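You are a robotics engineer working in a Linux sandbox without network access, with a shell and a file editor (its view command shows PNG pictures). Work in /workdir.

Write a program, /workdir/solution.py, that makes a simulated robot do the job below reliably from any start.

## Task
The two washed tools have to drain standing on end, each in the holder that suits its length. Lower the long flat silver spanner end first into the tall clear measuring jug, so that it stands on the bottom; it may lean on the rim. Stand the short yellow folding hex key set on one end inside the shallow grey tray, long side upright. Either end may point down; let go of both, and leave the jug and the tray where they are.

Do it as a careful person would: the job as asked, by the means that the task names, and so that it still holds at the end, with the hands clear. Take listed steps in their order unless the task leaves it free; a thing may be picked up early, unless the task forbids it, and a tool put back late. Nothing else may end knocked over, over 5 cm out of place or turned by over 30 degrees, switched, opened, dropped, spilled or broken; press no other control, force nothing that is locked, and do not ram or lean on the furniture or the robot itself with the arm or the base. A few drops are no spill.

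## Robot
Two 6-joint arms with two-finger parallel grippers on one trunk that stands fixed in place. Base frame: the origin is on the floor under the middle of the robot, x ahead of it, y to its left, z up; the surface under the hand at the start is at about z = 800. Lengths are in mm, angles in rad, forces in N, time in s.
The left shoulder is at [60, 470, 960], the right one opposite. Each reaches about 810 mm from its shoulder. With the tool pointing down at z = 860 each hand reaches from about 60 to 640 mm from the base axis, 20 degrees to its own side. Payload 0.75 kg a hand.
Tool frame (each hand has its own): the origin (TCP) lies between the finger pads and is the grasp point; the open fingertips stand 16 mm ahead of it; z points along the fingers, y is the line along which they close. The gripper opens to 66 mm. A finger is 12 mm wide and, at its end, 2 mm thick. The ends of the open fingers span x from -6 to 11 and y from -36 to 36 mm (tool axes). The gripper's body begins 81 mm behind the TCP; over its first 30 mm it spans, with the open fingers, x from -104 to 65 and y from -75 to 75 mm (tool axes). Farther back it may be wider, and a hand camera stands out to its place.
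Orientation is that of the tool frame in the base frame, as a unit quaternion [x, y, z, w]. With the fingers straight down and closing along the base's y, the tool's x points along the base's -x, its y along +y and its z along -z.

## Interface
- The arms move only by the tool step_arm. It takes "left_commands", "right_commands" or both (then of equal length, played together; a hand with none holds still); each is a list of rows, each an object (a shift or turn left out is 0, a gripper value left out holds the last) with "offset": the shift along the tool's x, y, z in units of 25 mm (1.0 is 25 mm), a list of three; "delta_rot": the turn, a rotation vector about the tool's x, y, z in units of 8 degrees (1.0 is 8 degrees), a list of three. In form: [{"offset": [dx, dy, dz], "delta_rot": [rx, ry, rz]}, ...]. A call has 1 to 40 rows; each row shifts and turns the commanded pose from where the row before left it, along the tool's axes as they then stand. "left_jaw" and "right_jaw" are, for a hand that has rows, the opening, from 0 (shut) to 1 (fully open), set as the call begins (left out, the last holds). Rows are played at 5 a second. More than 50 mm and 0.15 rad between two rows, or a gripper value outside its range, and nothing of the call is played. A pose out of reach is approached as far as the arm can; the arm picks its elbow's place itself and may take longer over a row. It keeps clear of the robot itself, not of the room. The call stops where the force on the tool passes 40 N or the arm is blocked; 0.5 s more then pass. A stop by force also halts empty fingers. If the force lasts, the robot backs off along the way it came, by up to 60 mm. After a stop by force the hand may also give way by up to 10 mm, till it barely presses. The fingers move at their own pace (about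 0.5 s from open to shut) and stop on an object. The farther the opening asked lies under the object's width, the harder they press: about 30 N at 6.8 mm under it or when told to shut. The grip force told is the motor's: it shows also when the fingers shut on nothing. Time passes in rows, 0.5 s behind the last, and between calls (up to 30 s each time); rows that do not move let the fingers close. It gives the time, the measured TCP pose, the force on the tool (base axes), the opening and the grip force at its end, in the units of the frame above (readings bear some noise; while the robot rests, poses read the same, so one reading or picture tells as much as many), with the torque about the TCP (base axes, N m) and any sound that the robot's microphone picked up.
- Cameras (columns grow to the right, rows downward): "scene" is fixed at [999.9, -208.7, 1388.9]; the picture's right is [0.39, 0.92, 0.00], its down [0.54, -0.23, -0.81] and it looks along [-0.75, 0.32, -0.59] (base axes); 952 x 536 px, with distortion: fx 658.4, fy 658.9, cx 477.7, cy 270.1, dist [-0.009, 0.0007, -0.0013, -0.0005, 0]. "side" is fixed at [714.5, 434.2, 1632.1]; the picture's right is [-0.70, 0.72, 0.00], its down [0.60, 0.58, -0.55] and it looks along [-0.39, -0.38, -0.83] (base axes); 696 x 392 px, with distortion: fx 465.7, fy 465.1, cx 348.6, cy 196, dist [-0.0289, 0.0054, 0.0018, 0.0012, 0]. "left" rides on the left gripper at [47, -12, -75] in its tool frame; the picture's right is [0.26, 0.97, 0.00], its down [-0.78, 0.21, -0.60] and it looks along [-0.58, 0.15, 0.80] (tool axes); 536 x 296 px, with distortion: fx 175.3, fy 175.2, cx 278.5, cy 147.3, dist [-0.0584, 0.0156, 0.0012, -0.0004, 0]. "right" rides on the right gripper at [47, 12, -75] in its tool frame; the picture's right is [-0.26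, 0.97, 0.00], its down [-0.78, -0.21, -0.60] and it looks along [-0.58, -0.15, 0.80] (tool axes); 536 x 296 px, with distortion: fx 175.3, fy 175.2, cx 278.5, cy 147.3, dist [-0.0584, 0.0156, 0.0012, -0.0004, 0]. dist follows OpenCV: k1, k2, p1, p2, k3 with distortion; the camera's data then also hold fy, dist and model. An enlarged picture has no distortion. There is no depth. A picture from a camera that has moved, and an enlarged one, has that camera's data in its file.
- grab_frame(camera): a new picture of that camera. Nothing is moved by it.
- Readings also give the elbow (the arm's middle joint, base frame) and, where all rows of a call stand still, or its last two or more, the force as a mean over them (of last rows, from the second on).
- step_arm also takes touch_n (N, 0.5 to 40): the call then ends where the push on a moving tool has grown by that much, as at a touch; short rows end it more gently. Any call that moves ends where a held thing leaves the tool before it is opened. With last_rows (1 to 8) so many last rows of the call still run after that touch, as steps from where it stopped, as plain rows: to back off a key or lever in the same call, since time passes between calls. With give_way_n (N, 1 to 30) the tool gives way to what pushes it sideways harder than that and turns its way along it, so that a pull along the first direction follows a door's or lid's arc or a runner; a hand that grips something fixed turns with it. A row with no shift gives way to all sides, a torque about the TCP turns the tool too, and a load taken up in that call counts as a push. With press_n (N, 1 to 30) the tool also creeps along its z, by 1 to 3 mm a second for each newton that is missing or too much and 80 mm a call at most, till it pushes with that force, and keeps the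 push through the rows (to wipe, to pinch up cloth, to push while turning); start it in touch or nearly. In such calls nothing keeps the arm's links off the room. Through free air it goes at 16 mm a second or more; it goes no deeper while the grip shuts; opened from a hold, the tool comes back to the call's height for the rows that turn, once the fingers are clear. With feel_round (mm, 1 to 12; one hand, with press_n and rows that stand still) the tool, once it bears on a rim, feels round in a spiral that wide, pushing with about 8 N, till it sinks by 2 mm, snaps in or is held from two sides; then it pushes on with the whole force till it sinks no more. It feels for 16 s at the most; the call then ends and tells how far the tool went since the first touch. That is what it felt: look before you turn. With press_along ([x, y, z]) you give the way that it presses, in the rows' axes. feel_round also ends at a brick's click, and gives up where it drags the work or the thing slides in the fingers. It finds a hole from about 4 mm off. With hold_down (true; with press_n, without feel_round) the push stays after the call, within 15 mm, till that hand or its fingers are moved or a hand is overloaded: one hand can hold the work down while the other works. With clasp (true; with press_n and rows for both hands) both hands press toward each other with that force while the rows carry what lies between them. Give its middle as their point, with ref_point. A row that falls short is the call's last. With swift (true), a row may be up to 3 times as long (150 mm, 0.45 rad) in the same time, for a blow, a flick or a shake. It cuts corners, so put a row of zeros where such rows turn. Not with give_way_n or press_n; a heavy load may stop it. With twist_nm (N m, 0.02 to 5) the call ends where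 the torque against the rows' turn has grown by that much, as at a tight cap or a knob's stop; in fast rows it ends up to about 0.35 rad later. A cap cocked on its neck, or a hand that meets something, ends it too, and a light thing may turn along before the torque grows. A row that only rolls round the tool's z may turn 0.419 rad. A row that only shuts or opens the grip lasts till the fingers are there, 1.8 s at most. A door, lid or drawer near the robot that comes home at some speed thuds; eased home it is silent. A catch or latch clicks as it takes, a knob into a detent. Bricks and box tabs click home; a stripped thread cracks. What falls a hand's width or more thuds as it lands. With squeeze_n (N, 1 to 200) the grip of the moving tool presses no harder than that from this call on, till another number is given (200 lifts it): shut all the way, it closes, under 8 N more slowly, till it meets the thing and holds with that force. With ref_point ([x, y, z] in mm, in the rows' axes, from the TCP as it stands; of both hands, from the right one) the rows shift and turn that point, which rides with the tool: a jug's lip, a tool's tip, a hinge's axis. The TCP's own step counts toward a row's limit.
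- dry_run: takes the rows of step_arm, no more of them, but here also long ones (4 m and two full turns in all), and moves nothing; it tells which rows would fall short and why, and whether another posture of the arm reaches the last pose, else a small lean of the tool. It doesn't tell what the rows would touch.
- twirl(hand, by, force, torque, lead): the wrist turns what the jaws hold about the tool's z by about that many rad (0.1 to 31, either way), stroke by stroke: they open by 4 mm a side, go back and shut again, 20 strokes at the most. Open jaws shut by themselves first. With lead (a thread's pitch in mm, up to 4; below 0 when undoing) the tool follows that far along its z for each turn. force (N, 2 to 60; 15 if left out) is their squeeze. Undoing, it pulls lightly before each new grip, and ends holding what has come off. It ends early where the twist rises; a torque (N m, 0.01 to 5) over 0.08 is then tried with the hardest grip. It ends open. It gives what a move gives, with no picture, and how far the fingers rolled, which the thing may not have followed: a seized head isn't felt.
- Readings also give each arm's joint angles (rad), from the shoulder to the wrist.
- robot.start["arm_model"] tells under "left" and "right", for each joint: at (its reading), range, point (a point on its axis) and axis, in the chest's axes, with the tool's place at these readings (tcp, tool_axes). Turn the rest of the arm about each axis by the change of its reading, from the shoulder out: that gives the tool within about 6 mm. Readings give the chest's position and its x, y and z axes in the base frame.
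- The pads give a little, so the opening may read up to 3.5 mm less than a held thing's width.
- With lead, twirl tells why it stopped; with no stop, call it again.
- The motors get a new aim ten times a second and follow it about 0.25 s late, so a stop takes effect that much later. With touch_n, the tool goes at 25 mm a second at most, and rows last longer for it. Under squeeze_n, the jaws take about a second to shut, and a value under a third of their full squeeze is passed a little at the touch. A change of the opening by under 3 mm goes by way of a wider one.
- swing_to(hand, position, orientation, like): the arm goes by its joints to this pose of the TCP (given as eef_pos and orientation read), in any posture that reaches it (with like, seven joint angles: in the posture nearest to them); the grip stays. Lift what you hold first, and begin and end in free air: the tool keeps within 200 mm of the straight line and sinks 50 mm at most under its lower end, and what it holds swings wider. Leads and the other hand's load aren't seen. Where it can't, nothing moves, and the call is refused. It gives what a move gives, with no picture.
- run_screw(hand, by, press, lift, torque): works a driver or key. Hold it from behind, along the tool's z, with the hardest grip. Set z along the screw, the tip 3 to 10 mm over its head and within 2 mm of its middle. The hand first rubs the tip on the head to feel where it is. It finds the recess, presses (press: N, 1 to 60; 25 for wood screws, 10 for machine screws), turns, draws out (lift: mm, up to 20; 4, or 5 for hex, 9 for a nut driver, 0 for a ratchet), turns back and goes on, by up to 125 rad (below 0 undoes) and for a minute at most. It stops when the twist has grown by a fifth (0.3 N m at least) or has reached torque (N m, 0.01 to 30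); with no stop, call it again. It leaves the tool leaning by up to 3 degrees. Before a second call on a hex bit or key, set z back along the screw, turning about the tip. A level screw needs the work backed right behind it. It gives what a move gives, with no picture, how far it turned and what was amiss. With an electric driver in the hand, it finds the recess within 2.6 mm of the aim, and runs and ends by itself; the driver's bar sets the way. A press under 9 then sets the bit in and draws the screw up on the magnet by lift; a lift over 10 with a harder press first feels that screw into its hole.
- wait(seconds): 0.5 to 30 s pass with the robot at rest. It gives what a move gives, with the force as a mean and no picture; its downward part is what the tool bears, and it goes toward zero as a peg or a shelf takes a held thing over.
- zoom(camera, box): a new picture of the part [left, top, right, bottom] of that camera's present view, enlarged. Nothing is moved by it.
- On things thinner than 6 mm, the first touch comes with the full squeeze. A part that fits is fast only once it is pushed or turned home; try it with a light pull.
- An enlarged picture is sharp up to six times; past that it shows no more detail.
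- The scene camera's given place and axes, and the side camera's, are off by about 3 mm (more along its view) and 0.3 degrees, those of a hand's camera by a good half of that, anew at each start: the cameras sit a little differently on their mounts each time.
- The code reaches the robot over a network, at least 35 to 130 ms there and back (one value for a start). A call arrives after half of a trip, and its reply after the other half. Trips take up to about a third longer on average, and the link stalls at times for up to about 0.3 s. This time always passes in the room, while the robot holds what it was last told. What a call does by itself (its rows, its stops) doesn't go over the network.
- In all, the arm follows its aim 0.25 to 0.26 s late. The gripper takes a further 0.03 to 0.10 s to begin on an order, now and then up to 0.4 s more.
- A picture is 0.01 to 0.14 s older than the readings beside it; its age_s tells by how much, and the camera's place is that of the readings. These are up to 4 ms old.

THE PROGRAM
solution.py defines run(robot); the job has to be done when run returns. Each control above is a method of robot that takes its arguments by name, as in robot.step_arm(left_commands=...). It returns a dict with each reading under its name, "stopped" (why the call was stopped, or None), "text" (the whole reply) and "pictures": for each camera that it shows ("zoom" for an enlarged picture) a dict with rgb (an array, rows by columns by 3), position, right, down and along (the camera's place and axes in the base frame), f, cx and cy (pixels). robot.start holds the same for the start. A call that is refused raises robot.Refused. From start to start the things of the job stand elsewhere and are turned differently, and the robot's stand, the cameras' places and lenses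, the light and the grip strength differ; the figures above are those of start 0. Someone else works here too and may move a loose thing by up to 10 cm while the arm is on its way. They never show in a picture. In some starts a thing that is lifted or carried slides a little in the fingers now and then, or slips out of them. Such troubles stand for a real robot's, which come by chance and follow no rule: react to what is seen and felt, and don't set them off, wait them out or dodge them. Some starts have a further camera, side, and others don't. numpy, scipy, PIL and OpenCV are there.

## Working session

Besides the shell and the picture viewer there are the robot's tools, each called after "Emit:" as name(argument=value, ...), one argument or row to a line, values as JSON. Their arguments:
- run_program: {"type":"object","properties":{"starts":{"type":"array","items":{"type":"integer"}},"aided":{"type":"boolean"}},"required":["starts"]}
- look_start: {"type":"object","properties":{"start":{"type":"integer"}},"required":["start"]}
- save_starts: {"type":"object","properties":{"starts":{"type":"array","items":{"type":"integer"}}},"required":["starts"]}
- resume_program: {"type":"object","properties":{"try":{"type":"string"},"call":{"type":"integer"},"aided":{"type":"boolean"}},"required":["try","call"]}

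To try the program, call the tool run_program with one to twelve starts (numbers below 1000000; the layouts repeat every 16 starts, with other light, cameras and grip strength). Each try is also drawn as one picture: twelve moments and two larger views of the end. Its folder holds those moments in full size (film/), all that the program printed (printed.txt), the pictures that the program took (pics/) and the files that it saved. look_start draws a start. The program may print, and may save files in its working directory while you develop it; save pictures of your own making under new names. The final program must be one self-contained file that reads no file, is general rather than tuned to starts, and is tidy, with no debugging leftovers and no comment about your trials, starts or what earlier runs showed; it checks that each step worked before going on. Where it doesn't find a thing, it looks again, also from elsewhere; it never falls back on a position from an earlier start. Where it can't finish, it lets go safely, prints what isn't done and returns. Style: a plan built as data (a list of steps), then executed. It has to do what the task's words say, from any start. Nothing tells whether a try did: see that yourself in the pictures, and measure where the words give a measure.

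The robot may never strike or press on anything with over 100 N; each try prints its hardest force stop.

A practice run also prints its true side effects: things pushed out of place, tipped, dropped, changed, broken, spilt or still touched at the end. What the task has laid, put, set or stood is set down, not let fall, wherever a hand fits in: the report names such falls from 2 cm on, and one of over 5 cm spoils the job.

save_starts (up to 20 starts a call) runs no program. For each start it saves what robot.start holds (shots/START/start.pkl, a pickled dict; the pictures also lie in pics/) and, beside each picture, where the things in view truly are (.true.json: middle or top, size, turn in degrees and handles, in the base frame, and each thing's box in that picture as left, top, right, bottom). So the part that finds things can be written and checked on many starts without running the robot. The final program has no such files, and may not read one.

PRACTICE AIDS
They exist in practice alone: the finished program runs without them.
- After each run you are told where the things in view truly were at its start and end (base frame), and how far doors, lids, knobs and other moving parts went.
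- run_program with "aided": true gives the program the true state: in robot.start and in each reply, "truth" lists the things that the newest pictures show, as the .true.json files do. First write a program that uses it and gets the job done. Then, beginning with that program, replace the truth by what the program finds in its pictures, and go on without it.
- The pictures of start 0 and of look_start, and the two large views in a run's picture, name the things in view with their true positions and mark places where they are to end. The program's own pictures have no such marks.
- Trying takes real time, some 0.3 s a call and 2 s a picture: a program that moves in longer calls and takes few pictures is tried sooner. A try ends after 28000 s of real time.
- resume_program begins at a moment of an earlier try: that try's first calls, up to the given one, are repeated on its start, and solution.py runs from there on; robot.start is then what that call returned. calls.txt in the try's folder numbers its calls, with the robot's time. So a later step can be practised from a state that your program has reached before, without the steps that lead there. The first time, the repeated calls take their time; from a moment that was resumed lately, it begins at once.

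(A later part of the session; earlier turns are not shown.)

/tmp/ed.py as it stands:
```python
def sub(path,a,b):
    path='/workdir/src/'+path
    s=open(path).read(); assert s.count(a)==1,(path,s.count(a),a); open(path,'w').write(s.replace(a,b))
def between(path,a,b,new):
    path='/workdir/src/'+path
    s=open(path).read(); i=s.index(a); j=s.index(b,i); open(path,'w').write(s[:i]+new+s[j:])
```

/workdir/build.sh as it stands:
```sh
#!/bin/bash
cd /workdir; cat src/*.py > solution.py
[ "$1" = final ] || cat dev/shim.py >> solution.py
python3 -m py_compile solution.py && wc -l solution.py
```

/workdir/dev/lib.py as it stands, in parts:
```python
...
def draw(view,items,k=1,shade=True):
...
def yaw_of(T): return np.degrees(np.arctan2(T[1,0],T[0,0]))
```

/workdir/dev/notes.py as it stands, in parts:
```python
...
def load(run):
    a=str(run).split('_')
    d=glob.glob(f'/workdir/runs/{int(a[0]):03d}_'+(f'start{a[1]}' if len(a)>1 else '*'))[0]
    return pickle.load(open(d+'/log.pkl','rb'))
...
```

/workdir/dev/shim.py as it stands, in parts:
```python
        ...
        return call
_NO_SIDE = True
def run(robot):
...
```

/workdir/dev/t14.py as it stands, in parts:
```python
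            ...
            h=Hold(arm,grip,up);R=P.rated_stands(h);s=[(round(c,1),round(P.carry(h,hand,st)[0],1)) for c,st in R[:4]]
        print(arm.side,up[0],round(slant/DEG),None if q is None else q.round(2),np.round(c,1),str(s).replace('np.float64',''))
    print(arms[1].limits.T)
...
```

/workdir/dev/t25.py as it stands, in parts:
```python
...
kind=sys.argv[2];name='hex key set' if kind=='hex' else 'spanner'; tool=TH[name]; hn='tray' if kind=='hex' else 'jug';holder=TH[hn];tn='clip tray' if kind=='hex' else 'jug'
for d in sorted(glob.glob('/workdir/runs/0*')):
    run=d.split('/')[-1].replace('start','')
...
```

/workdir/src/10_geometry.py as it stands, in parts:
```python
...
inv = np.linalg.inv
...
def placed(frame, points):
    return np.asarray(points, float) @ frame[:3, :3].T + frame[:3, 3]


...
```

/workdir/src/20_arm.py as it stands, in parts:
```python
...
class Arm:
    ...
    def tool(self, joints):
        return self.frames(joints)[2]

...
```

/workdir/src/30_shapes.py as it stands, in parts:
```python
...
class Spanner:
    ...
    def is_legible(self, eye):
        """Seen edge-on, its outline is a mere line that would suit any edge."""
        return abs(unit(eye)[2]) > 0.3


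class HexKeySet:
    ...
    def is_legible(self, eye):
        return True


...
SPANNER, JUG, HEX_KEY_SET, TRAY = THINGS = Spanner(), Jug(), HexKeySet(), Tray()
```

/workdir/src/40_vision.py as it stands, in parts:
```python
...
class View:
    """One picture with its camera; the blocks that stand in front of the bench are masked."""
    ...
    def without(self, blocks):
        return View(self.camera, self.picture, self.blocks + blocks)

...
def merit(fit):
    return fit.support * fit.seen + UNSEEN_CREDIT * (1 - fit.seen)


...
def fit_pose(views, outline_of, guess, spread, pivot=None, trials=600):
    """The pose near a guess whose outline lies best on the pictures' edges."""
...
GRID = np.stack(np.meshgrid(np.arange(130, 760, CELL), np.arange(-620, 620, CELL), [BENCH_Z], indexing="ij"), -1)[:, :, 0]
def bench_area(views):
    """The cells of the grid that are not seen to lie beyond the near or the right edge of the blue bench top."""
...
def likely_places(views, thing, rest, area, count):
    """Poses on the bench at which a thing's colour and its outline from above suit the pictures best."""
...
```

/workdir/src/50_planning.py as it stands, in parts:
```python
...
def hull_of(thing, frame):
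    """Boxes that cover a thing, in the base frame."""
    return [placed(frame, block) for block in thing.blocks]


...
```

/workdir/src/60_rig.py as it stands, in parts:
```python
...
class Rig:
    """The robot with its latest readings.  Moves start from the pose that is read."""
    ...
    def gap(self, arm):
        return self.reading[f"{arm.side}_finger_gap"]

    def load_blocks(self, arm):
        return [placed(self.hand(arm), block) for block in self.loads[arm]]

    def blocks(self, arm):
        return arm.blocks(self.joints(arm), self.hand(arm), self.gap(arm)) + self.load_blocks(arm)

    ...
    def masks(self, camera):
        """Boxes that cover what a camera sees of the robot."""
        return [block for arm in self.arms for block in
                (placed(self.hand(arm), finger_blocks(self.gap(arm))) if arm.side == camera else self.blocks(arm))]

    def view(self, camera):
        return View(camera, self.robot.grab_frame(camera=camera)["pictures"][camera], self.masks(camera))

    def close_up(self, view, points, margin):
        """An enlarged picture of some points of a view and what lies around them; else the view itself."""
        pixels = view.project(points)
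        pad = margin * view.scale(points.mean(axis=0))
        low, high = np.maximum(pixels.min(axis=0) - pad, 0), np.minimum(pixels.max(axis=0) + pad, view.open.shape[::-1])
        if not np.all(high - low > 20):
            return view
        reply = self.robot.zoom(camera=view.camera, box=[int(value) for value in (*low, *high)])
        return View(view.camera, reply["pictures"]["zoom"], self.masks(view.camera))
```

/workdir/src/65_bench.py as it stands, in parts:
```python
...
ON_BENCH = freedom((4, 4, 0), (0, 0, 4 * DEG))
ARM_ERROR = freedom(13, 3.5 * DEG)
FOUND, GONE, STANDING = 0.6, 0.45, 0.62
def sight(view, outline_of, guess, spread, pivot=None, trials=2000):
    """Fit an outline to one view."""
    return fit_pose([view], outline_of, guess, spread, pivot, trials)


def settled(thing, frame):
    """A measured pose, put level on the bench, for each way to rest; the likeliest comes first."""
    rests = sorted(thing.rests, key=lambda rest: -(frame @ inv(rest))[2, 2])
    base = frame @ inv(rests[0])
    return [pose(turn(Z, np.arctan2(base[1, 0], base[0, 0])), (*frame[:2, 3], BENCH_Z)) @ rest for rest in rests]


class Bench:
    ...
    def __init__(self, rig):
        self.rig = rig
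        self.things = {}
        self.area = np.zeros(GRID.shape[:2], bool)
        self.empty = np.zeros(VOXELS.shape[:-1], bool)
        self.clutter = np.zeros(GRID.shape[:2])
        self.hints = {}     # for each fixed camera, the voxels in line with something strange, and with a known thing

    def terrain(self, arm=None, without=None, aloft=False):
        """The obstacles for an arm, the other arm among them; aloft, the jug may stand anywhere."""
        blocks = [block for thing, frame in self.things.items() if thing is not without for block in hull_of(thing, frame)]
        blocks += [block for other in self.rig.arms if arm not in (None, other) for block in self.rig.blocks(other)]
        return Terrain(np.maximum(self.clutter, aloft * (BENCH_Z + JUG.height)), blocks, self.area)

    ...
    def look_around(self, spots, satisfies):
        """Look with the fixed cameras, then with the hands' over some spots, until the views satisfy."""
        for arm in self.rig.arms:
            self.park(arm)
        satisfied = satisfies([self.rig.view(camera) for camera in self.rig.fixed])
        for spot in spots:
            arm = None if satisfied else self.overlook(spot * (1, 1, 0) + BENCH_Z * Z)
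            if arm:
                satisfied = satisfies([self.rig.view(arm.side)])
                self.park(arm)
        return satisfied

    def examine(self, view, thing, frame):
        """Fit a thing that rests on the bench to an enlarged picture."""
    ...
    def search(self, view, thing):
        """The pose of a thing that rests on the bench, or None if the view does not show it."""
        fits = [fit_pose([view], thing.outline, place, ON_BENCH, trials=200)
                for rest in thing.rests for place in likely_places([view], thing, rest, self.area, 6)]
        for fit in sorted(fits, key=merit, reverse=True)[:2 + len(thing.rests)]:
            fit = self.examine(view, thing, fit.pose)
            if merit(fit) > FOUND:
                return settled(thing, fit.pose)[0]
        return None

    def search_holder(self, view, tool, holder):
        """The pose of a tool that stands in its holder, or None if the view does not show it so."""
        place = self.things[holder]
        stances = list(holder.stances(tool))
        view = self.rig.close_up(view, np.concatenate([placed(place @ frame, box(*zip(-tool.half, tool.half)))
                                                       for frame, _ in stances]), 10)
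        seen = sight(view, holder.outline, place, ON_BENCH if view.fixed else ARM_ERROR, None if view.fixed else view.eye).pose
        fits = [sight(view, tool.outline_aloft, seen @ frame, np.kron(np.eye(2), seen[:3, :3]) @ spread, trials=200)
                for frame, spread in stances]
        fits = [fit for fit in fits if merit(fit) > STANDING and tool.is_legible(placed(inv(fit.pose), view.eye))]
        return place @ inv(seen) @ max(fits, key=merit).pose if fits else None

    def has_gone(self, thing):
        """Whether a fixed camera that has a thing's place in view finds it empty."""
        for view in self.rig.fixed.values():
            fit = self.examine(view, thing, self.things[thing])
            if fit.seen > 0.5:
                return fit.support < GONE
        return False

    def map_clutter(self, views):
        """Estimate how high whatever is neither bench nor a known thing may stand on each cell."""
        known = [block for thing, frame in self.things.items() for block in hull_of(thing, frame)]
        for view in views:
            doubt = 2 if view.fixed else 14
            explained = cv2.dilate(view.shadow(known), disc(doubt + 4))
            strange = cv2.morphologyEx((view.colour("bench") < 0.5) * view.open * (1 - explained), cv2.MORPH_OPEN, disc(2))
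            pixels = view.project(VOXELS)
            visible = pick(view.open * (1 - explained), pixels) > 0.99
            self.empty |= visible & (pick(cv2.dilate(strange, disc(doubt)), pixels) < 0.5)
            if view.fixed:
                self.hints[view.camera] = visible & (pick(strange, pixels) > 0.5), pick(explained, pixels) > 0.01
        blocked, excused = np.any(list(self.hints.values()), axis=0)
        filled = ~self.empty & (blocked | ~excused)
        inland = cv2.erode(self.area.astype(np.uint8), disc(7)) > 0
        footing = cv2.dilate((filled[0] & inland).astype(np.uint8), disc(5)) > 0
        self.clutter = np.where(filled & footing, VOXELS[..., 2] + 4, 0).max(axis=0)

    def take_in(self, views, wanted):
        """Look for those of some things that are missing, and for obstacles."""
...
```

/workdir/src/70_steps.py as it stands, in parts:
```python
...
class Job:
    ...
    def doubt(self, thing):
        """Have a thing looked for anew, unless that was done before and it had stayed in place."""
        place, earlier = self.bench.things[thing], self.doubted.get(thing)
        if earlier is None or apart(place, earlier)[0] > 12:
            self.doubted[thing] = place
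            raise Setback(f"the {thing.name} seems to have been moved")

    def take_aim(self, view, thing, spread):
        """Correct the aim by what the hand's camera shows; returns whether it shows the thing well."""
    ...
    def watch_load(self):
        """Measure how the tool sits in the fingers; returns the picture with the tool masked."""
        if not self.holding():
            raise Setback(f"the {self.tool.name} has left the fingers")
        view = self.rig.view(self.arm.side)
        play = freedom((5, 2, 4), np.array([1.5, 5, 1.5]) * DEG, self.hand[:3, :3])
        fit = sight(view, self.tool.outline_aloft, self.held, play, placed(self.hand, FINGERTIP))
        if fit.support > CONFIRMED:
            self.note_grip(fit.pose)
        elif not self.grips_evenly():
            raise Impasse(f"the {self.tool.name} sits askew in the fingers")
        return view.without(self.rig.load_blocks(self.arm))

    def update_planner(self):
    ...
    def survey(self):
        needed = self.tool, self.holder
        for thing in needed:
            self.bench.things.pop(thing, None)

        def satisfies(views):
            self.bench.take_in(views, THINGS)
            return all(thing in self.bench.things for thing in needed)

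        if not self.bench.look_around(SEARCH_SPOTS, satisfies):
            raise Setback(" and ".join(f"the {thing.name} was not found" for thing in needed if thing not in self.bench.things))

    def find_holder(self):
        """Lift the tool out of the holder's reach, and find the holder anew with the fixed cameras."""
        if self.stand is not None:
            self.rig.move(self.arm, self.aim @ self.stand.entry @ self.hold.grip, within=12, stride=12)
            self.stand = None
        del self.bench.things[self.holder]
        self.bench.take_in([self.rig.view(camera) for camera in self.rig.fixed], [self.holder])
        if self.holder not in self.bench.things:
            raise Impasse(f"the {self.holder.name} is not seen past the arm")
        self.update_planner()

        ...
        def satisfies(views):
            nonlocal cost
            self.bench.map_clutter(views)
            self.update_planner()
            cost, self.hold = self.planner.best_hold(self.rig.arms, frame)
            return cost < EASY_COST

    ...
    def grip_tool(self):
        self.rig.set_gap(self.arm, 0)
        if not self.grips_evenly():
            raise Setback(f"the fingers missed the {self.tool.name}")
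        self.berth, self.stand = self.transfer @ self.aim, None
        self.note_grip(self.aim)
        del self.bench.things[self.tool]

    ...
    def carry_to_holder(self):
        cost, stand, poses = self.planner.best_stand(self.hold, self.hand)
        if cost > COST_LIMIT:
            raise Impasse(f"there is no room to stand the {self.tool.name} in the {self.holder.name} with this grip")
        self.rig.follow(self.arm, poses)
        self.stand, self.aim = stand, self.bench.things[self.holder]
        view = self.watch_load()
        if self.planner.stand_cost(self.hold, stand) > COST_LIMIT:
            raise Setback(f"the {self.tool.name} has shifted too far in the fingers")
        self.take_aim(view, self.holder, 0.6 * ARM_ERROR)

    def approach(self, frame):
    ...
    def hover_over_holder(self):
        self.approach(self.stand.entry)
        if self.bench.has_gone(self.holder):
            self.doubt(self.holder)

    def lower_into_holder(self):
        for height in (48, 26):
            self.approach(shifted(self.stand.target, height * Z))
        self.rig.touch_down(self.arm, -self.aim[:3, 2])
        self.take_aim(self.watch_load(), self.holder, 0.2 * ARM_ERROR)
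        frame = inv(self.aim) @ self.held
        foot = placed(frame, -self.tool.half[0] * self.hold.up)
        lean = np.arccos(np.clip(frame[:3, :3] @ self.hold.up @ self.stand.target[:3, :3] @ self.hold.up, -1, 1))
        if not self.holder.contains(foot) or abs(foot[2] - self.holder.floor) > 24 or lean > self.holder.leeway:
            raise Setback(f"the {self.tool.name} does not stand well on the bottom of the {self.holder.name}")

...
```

```bash
cd /workdir/dev; cat > t26.py <<'EOF'
from notes import *
L=load('18_75')
name,k,r=L['log'][88]
print(name,k)
class R: start=L['start']
rig=Rig(R);rig.reading=L['log'][87][2]
t=[t for t in L['trace'] if t['step']=='hex:lower_into_holder'][0]
arm=rig.arms[1];rig.loads[arm]=hull_of(HEX_KEY_SET,inv(t['hold'][1]))
v=View('scene',r['pictures']['scene'],rig.masks('scene'))
a=bench_area([v]);print('area from x',GRID[a][:,0].min(),'y',GRID[a][:,1].min(),'before',GRID[t['area']][:,0].min())
print('tray',t['things']['tray'][:3,3],yaw_of(t['things']['tray']))
P=likely_places([v],TRAY,TRAY.rests[0],a,6)
for p in P:
    f=fit_pose([v],TRAY.outline,p,ON_BENCH,trials=200);print(p[:2,3],round(yaw_of(p)),round(f.support,2),round(f.seen,2))
f=fit_pose([v],TRAY.outline,t['things']['tray'],ON_BENCH,trials=200);print('old',f.support,f.seen)
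cv2.imwrite('/workdir/pics/a.png',draw(v,[(TRAY.outline,P[0],(255,255,0)),(TRAY.outline,f.pose,(255,0,255))],1.6)[...,::-1])
EOF
python3 t26.py; python3 t24.py 15 spa | sed 's/np.float64//g' | cut -c1-150
```

```text
grab_frame {'camera': 'scene'}
area from x 304.0 y -563.0 before 304.0
tray [372.11 146.8  800.  ] 157.93536038401515
[409. 133.] 160 0.75 0.82
[ 664. -365.] 95 0.61 1.0
[ 673. -383.] 75 0.5 1.0
[658. 397.] 90 0.54 1.0
[ 661. -401.] 85 0.49 1.0
[661. 361.] 95 0.5 1.0
old 0.8442306199805795 0.71900826446281
015_18 2 r tilt 71 foot [-5. -2.  2.] true-read [-8. -7. -4.] true-est [-6. -3.  1.] seen [0.37, 0.33, 0.19, 0.31, 0.35] 
015_19 3 r tilt 76 foot [-1.  5. -3.] true-read [ 5. -3.  9.] true-est [ 5. -3.  9.] seen [0.25, 0.31, 0.27, 0.27, 0.29] 
015_25 9 r tilt 72 foot [ 0. -6.  5.] true-read [ 0. -3. -5.] true-est [-3. -2. -1.] seen [0.31, 0.24, 0.26, 0.33, 0.32] 
015_27 11 r tilt 76 foot [ 5. -2.  5.] true-read [ 2. -6.  4.] true-est [ 1. -1.  1.] seen [0.24, 0.27, 0.29, 0.31, 0.35] 
015_28 12 r tilt 73 foot [ 8. -9.  4.] true-read [ 1. -3. -0.] true-est [-4.  2.  1.] seen [0.3, 0.26, 0.21, 0.32, 0.33] 
015_30 14 r tilt 72 foot [-10.   2.   5.] true-read [-4. -1. -4.] true-est [-1.  2. -0.] seen [0.29, 0.3, 0.19, 0.23, 0.27] 
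016_26 10 r tilt 71 foot [-1.  2.  2.] true-read [-7.  1.  4.] true-est [-1. -9.  2.] seen [(0.42), (0.35), (0.23), (0.29), (0.31)] 
016_31 15 r tilt 73 foot [-5. -7. -5.] true-read [-2. -3.  3.] true-est [ -1. -12.  10.] seen [(0.42), (0.42), (0.24), (0.24), (0.27)] 
016_32 0 r tilt 76 foot [ 4. -3.  2.] true-read [-4. -0. 15.] true-est [-4. -2.  3.] seen [(0.42), (0.42), (0.26), (0.3), (0.4)] 
016_33 1 r tilt 75 foot [-7.  2.  1.] true-read [ 5. -4.  4.] true-est [-11. -10.   4.] seen [(0.31), (0.3), (0.24), (0.29), (0.31)] 
016_36 4 r tilt 68 foot [-0.  6.  5.] true-read [  1. -13.  -2.] true-est [ 6.  1. -2.] seen [(0.36), (0.38), (0.36), (0.33), (0.39)] 
016_37 5 l tilt 69 foot [-4.  4.  7.] true-read [-2. 15. -3.] true-est [ 3.  6. -4.] seen [(0.2), (0.25), (0.21), (0.3), (0.32)] 
016_38 6 r tilt 72 foot [-5.  2.  2.] true-read [  7. -14.  -4.] true-est [-2. -7.  2.] seen [(0.29), (0.3), (0.3), (0.33), (0.31)] 
016_39 7 r tilt 76 foot [ 0.  6. -1.] true-read [-7. 10.  7.] true-est [-7. 10.  7.] seen [(0.36), (0.33), (0.2), (0.17), (0.35)] 
016_40 8 r tilt 75 foot [-3. -4.  7.] true-read [-0.  0. -2.] true-est [ 5. -0. -1.] seen [(0.33), (0.3), (0.19), (0.24), (0.27)] 
016_45 13 r tilt 72 foot [-3.  4.  6.] true-read [-5.  0.  1.] true-est [-2.  5. -1.] seen [(0.45), (0.35), (0.26), (0.27), (0.31)] 
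017_50 2 r tilt 69 foot [ 2. -5.  5.] true-read [-4. -6. -7.] true-est [-1. -6. -2.] seen [(0.36), (0.32), (0.2), (0.3), (0.35)] 
017_53 5 l tilt 68 foot [-3.  4.  2.] true-read [-4. 13. -0.] true-est [-6.  6.  1.] seen [(0.31), (0.27), (0.31), (0.35), (0.32)] 
017_55 7 r tilt 73 foot [-3.  2. 11.] true-read [-12.   4.  -6.] true-est [-12.   4.  -6.] seen [(0.35), (0.32), (0.14), (0.13), (0.26)] 
017_56 8 r tilt 71 foot [-1.  2.  3.] true-read [-4. -4.  4.] true-est [-5. -3.  1.] seen [(0.4), (0.35), (0.26), (0.3), (0.32)] 
017_61 13 r tilt 72 foot [-1.  6.  4.] true-read [-3.  1.  1.] true-est [-5. -4.  0.] seen [(0.45), (0.38), (0.21), (0.26), (0.3)] 
017_62 14 r tilt 71 foot [-1. -8.  4.] true-read [-5. -2. -4.] true-est [-7.  2. -0.] seen [(0.32), (0.32), (0.25), (0.29), (0.33)] 
017_63 15 l tilt 69 foot [ 6. -2.  2.] true-read [-2.  9. -1.] true-est [-3.  4.  2.] seen [(0.39), (0.26), (0.32), (0.36), (0.33)] 
018_64 0 r tilt 76 foot [-0. -6.  3.] true-read [-4. -3. 12.] true-est [-4. -4.  2.] seen [(0.43), (0.33), (0.29), (0.31), (0.43)] 
018_65 1 r tilt 77 foot [ -6. -10.   4.] true-read [ 5. -5.  8.] true-est [-5. -2.  2.] seen [(0.21), (0.19), (0.23), (0.29), (0.29)] 
018_67 3 r tilt 76 foot [-6.  2.  5.] true-read [ 6. -3. 11.] true-est [-3.  0.  1.] seen [(0.23), (0.18), (0.23), (0.25), (0.31)] 
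018_68 4 r tilt 74 foot [-3.  2.  5.] true-read [  1. -10.   1.] true-est [ 2. -3. -1.] seen [(0.29), (0.29), (0.35), (0.37), (0.36)] 
018_70 6 r tilt 74 foot [-2.  1.  5.] true-read [  1. -11.  -1.] true-est [-6. -1. -0.] seen [(0.24), (0.3), (0.35), (0.32), (0.4)] 
018_71 7 r tilt 70 foot [-4.  7.  9.] true-read [-11.   5.  -6.] true-est [-11.   5.  -6.] seen [(0.33), (0.32), (0.2), (0.19), (0.31)] 
018_73 9 r tilt 73 foot [-3. -5.  5.] true-read [-1. -4. -4.] true-est [-1.  2. -0.] seen [(0.33), (0.25), (0.21), (0.26), (0.32)] 
018_74 10 r tilt 76 foot [-2.  0. -1.] true-read [-3. -3. 10.] true-est [2. 0. 6.] seen [(0.45), (0.38), (0.25), (0.32), (0.36)] 
018_75 11 r tilt 75 foot [2. 6. 5.] true-read [ 5. -9.  1.] true-est [ 2. -4. -1.] seen [(0.33), (0.33), (0.21), (0.2), (0.31)] 
018_76 12 r tilt 73 foot [-2. -7.  4.] true-read [ 1. -0. -3.] true-est [ 1. -1.  1.] seen [(0.25), (0.17), (0.27), (0.31), (0.36)] 
```

View /workdir/pics/a.png

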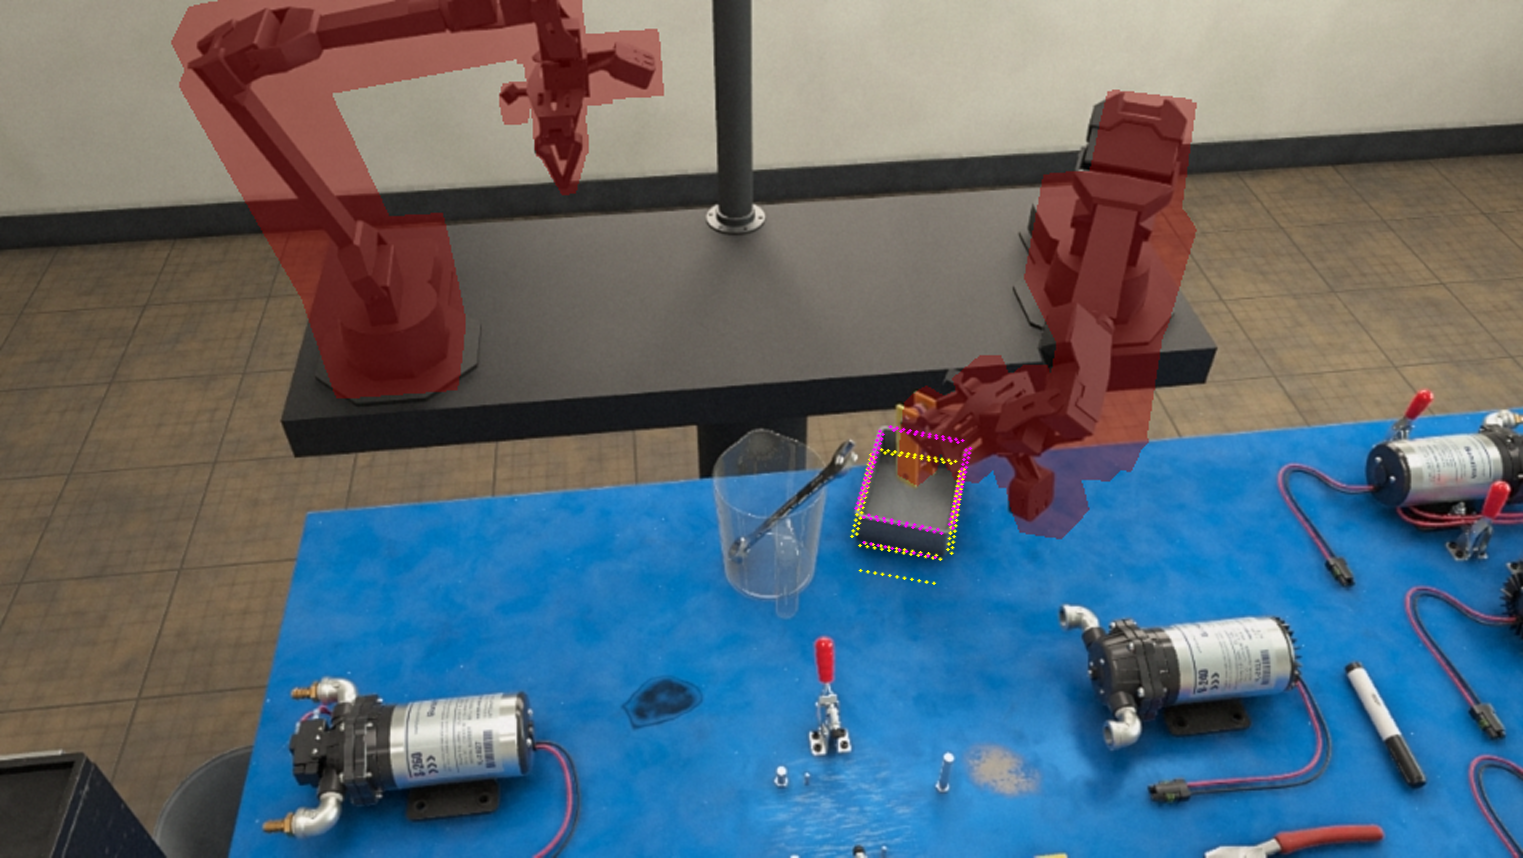

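```bash
cd /workdir; cp -r src src_old3; cat /tmp/ed.py; cat > /tmp/e1.py <<'EOF'
import sys; sys.path.insert(0,'/tmp')
from ed import *
sub('60_rig.py', "self.gap(arm)) + self.load_blocks(arm)", "self.gap(arm))")
sub('60_rig.py', """        return View(camera, self.robot.grab_frame(camera=camera)["pictures"][camera], self.masks(camera))
""", """        return View(camera, self.robot.grab_frame(camera=camera)["pictures"][camera], self.masks(camera))

    def fixed_views(self):
        return [self.view(camera) for camera in self.fixed]
""")
sub('60_rig.py', """reply["pictures"]["zoom"], self.masks(view.camera))""", """reply["pictures"]["zoom"], view.blocks)""")
sub('65_bench.py', "satisfies([self.rig.view(camera) for camera in self.rig.fixed])", "satisfies(self.rig.fixed_views())")
sub('65_bench.py', """        self.things = {}
""", """        self.things = {}
        self.former = {}    # the last known pose of each thing that has to be looked for anew
""")
sub('65_bench.py', """    def terrain(self, arm=None""", """    def forget(self, thing):
        if thing in self.things:
            self.former[thing] = self.things.pop(thing)

    def terrain(self, arm=None""")
between('65_bench.py', "        fits = [fit_pose([view], thing.outline, place, ON_BENCH", "    def search_holder", '''        places = [place for rest in thing.rests for place in likely_places([view], thing, rest, self.area, 6)]
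        places += settled(thing, self.former[thing]) if thing in self.former else []
        fits = [fit_pose([view], thing.outline, place, ON_BENCH, trials=200) for place in places]
        for fit in sorted(fits, key=merit, reverse=True)[:2 + len(thing.rests)]:
            fit = self.examine(view, thing, fit.pose)
            if merit(fit) > FOUND:
                return settled(thing, fit.pose)[0]
        return None

''')
between('65_bench.py', "    def has_gone(self", "    def map_clutter", '''    def search_aloft(self, views, tool, frame):
        """The pose of a held tool near the pose that the arm's readings give it; None if no view shows it."""
        views = [self.rig.close_up(view, np.concatenate(hull_of(tool, frame)), 40)
                 for view in views if tool.is_legible(placed(inv(frame), view.eye))]
        fits = [sight(view, tool.outline_aloft, frame, ARM_ERROR) for view in views]
        return next((fit.pose for fit in fits if merit(fit) > STANDING), None)

    def has_gone(self, views, thing):
        """Whether the first view that takes in a thing's place finds it empty."""
        for view in views:
            fit = self.examine(view, thing, self.things[thing])
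            if fit.seen > 0.5:
                return fit.support < GONE
        return False

''')
sub('70_steps.py', "        return view.without(self.rig.load_blocks(self.arm))\n", """        return self.past_load(view)

    def past_load(self, view):
        return view.without(self.rig.load_blocks(self.arm))
""")
sub('70_steps.py', "self.bench.things.pop(thing, None)", "self.bench.forget(thing)")
sub('70_steps.py', """        del self.bench.things[self.holder]
        self.bench.take_in([self.rig.view(camera) for camera in self.rig.fixed], [self.holder])""", """        self.bench.forget(self.holder)
        self.bench.take_in(list(map(self.past_load, self.rig.fixed_views())), [self.holder])""")
sub('70_steps.py', "del self.bench.things[self.tool]", "self.bench.forget(self.tool)")
sub('70_steps.py', """        self.take_aim(view, self.holder, 0.6 * ARM_ERROR)
""", """        views = self.rig.fixed_views()
        if self.bench.has_gone(map(self.past_load, views), self.holder):
            self.doubt(self.holder)
        seen = self.bench.search_aloft(views, self.tool, self.held)
        self.take_aim(view, self.holder, 0.6 * ARM_ERROR)
""")
sub('70_steps.py', """        if self.bench.has_gone(self.holder):
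            self.doubt(self.holder)
""", "")
sub('70_steps.py', "abs(foot[2] - self.holder.floor) > 24", "abs(foot[2] - self.holder.floor) > 32")
EOF
python3 /tmp/e1.py; sed -i 's/^_NO_SIDE = True/_NO_SIDE = False/' dev/shim.py; ./build.sh
```

```text
def sub(path,a,b):
    path='/workdir/src/'+path
    s=open(path).read(); assert s.count(a)==1,(path,s.count(a),a); open(path,'w').write(s.replace(a,b))
def between(path,a,b,new):
    path='/workdir/src/'+path
    s=open(path).read(); i=s.index(a); j=s.index(b,i); open(path,'w').write(s[:i]+new+s[j:])
1483 solution.py
```

```bash
cd /workdir/dev; python3 ev.py 18_64 8 45
```

```text
== spa:choose_hold [2.9] right 
== spa:reach_for_tool  right 
8 t24 r 23r [ 328 -182  869] F[0 3 6] g66.0 
   9 #4 ri span 0.89/1.00 d[ 12 -14   0] r4
== spa:straddle_tool  right 
10 t26 r 4r [ 387 -188  835] F[-8 -9  4] g66.0 
11 t27 r 1r [ 389 -188  835] F[-7 -9  3] g46.1 
   12 #5 ri span 0.86/0.91 d[ 1  5 -1] r0
13 t28 r 3r [ 395 -181  819] F[-10 -12  11] g46.3 
14 t30 r 5r press [ 396 -180  819] F[ -9 -10  11] g46.3 
   15 #6 ri span 0.85/0.93 d[ 2  1 -1] r0
== spa:grip_tool  right stopped in row 1 (right hand): the force on the tool passed 
16 t31 r 1r [ 396 -181  819] F[ 1 -1 -1] g19.4 stopped in row 1 (right hand): the force on the to
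== spa:lay_down  right 
== spa:back_off  right 
18 t34 r 1r [ 395 -180  819] F[ 1  0 -1] g36.0 
19 t36 r 8r [ 364 -184  890] F[ 9 11 -6] g36.0 
20 t37 r 1r [ 363 -185  890] F[ 9 11 -8] g66.0 
== spa:survey  right 
21 t42 r 24r [  59 -221 1086] F[ 2  3 -7] g66.0 
   23 #7 sc span 0.99/1.00 d[0 0 0] r0
   24 #8 sc jug 0.75/1.00 d[ 0 -1  0] r2
== spa:choose_hold [5.7] right 
== spa:reach_for_tool  right 
25 t55 r 19r [ 332 -176  878] F[0 2 7] g66.0 
   26 #9 ri span 0.90/1.00 d[  5 -15  -3] r4
== spa:straddle_tool  right 
27 t56 r 4r [ 386 -192  833] F[-10  -9   4] g66.0 
28 t57 r 1r [ 387 -191  833] F[-6 -5  4] g46.1 
   29 #10 ri span 0.91/0.89 d[1 5 0] r0
30 t58 r 3r [ 389 -185  817] F[ -9 -11   6] g46.1 
31 t60 r 5r press [ 391 -183  817] F[-11 -11   9] g46.3 
   32 #11 ri span 0.86/0.92 d[ 2  1 -1] r1
== spa:grip_tool  right 
33 t61 r 1r [ 392 -184  817] F[-5 -5  6] g19.7 
   33 true span[ 421 -164  805 -166    1]
== spa:lift_tool  right 
34 t63 r 7r [ 388 -186  855] F[  0   0 -12] g19.7 
   34 true span[ 418 -168  844 -167    1]
   35 #12 ri span 0.93/0.58 d[ 2 -3 -2] r1
== spa:carry_to_holder  right 
36 t73 r 34r [ 451    9 1122] F[17 15  2] g19.7 
   36 true span[ 456   22 1094 -152   95]
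   37 #13 ri span 0.92/0.59 d[2 5 0] r4
   37 #14 ri jug 0.50/0.43 d[-13   4  -2] r2
== spa:hover_over_holder  right 
38 t74 r 1r [ 452    2 1117] F[  2   1 -11] g19.7 
   38 true span[ 455   15 1088  179   91]
   39 #15 ri span 0.92/0.69 d[0 3 0] r2
   39 #16 ri jug 0.46/0.33 d[-7  2  0] r1
   40 #17 sc jug 0.72/0.98 d[0 0 0] r0
== spa:lower_into_holder  right 
41 t78 r 10r [ 463   42 1036] F[-18 -21  -9] g19.7 
   41 true span[ 461   48 1004   92   76]
42 t79 r 3r [ 465   46 1009] F[-10 -12  -3] g19.7 
   42 true span[462  52 976  86  75]
   43 #18 ri span 0.90/0.66 d[0 0 0] r0
   43 #19 ri jug 0.59/0.29 d[2 3 0] r0
44 t81 r 3r [466  45 988] F[3 2 5] g19.7 
   44 true span[464  50 955  86  74]
   45 #20 ri span 0.92/0.64 d[0 0 1] r0
   45 #21 ri jug 0.66/0.31 d[  0   0 -11] r0
```

```bash
cd /workdir/dev; cat > t27.py <<'EOF'
from notes import *
L=load('18_64');print(L['log'][15][2]['text'][:900])
for d in sorted(glob.glob('/workdir/runs/0*')):
    run=d.split('/')[-1].replace('start','')
    if int(run[:3])<15: continue
    L=load(run)
    for i,(n,k,r) in enumerate(L['log'],1):
        if r.get('stopped'): print(run,i,[t['step'] for t in L['trace'] if t['first']<i<=t['last']],r['stopped'][:150])
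EOF
python3 t27.py
```

```text
time: 30.8
left_eef_pos: [59.5, 219.1, 1087.9]
left_orientation: [0.705, 0.71, 0.004, 0.002]
left_force: [-0.3, 0.7, -1.1]
left_mean force: [0.12, -4.47, 1.23]
left_moment: [-0.18, -0.04, 0.02]
left_finger_gap: 66.0
left_finger_force: 0.1
left_joint angles: [1.58, -0.351, 0.0, 1.836, -0.009, 1.66, 0.014]
left_elbow: [59.9, 516.8, 1262.0]
right_eef_pos: [396.4, -180.7, 819.3]
right_orientation: [-0.055, 0.955, 0.007, 0.292]
right_force: [1.4, -0.8, -0.7]
right_mean force: [-8.62, -9.79, 11.42]
right_moment: [0.24, -0.05, 0.25]
right_finger_gap: 19.4
right_finger_force: 32.0
right_joint angles: [0.894, 0.386, 0.0, 2.063, -1.044, 0.489, 1.674]
right_elbow: [165.1, -339.1, 1216.1]
right joints allow a turn about the tool's z of: [1.396, -4.712]
chest position: [-0.1, 0.2, 960.0]
chest axes: [[1.0, 0.0, 0.0], [0.0, 1.0, -0.0001], [0.0, 0.0001, 1.0]]
stops so far: 1, the hardest at 40 N
stoppe
016_33 57 ['hex:lift_tool'] stopped in row 7 (left hand): the held thing left the tool; the commanded pose is now the measured one
017_53 100 ['hex:carry_to_holder'] stopped in row 8 (left hand): the held thing left the tool; the commanded pose is now the measured one
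018_64 16 ['spa:grip_tool'] stopped in row 1 (right hand): the force on the tool passed its limit at 40 N (the readings are from after the stop); the commanded pose is now the me
018_70 20 ['spa:carry_to_holder'] stopped in row 1 (right hand): the held thing left the tool; the commanded pose is now the measured one
018_75 20 ['spa:carry_to_holder'] stopped in row 1 (right hand): the held thing left the tool; the commanded pose is now the measured one
```

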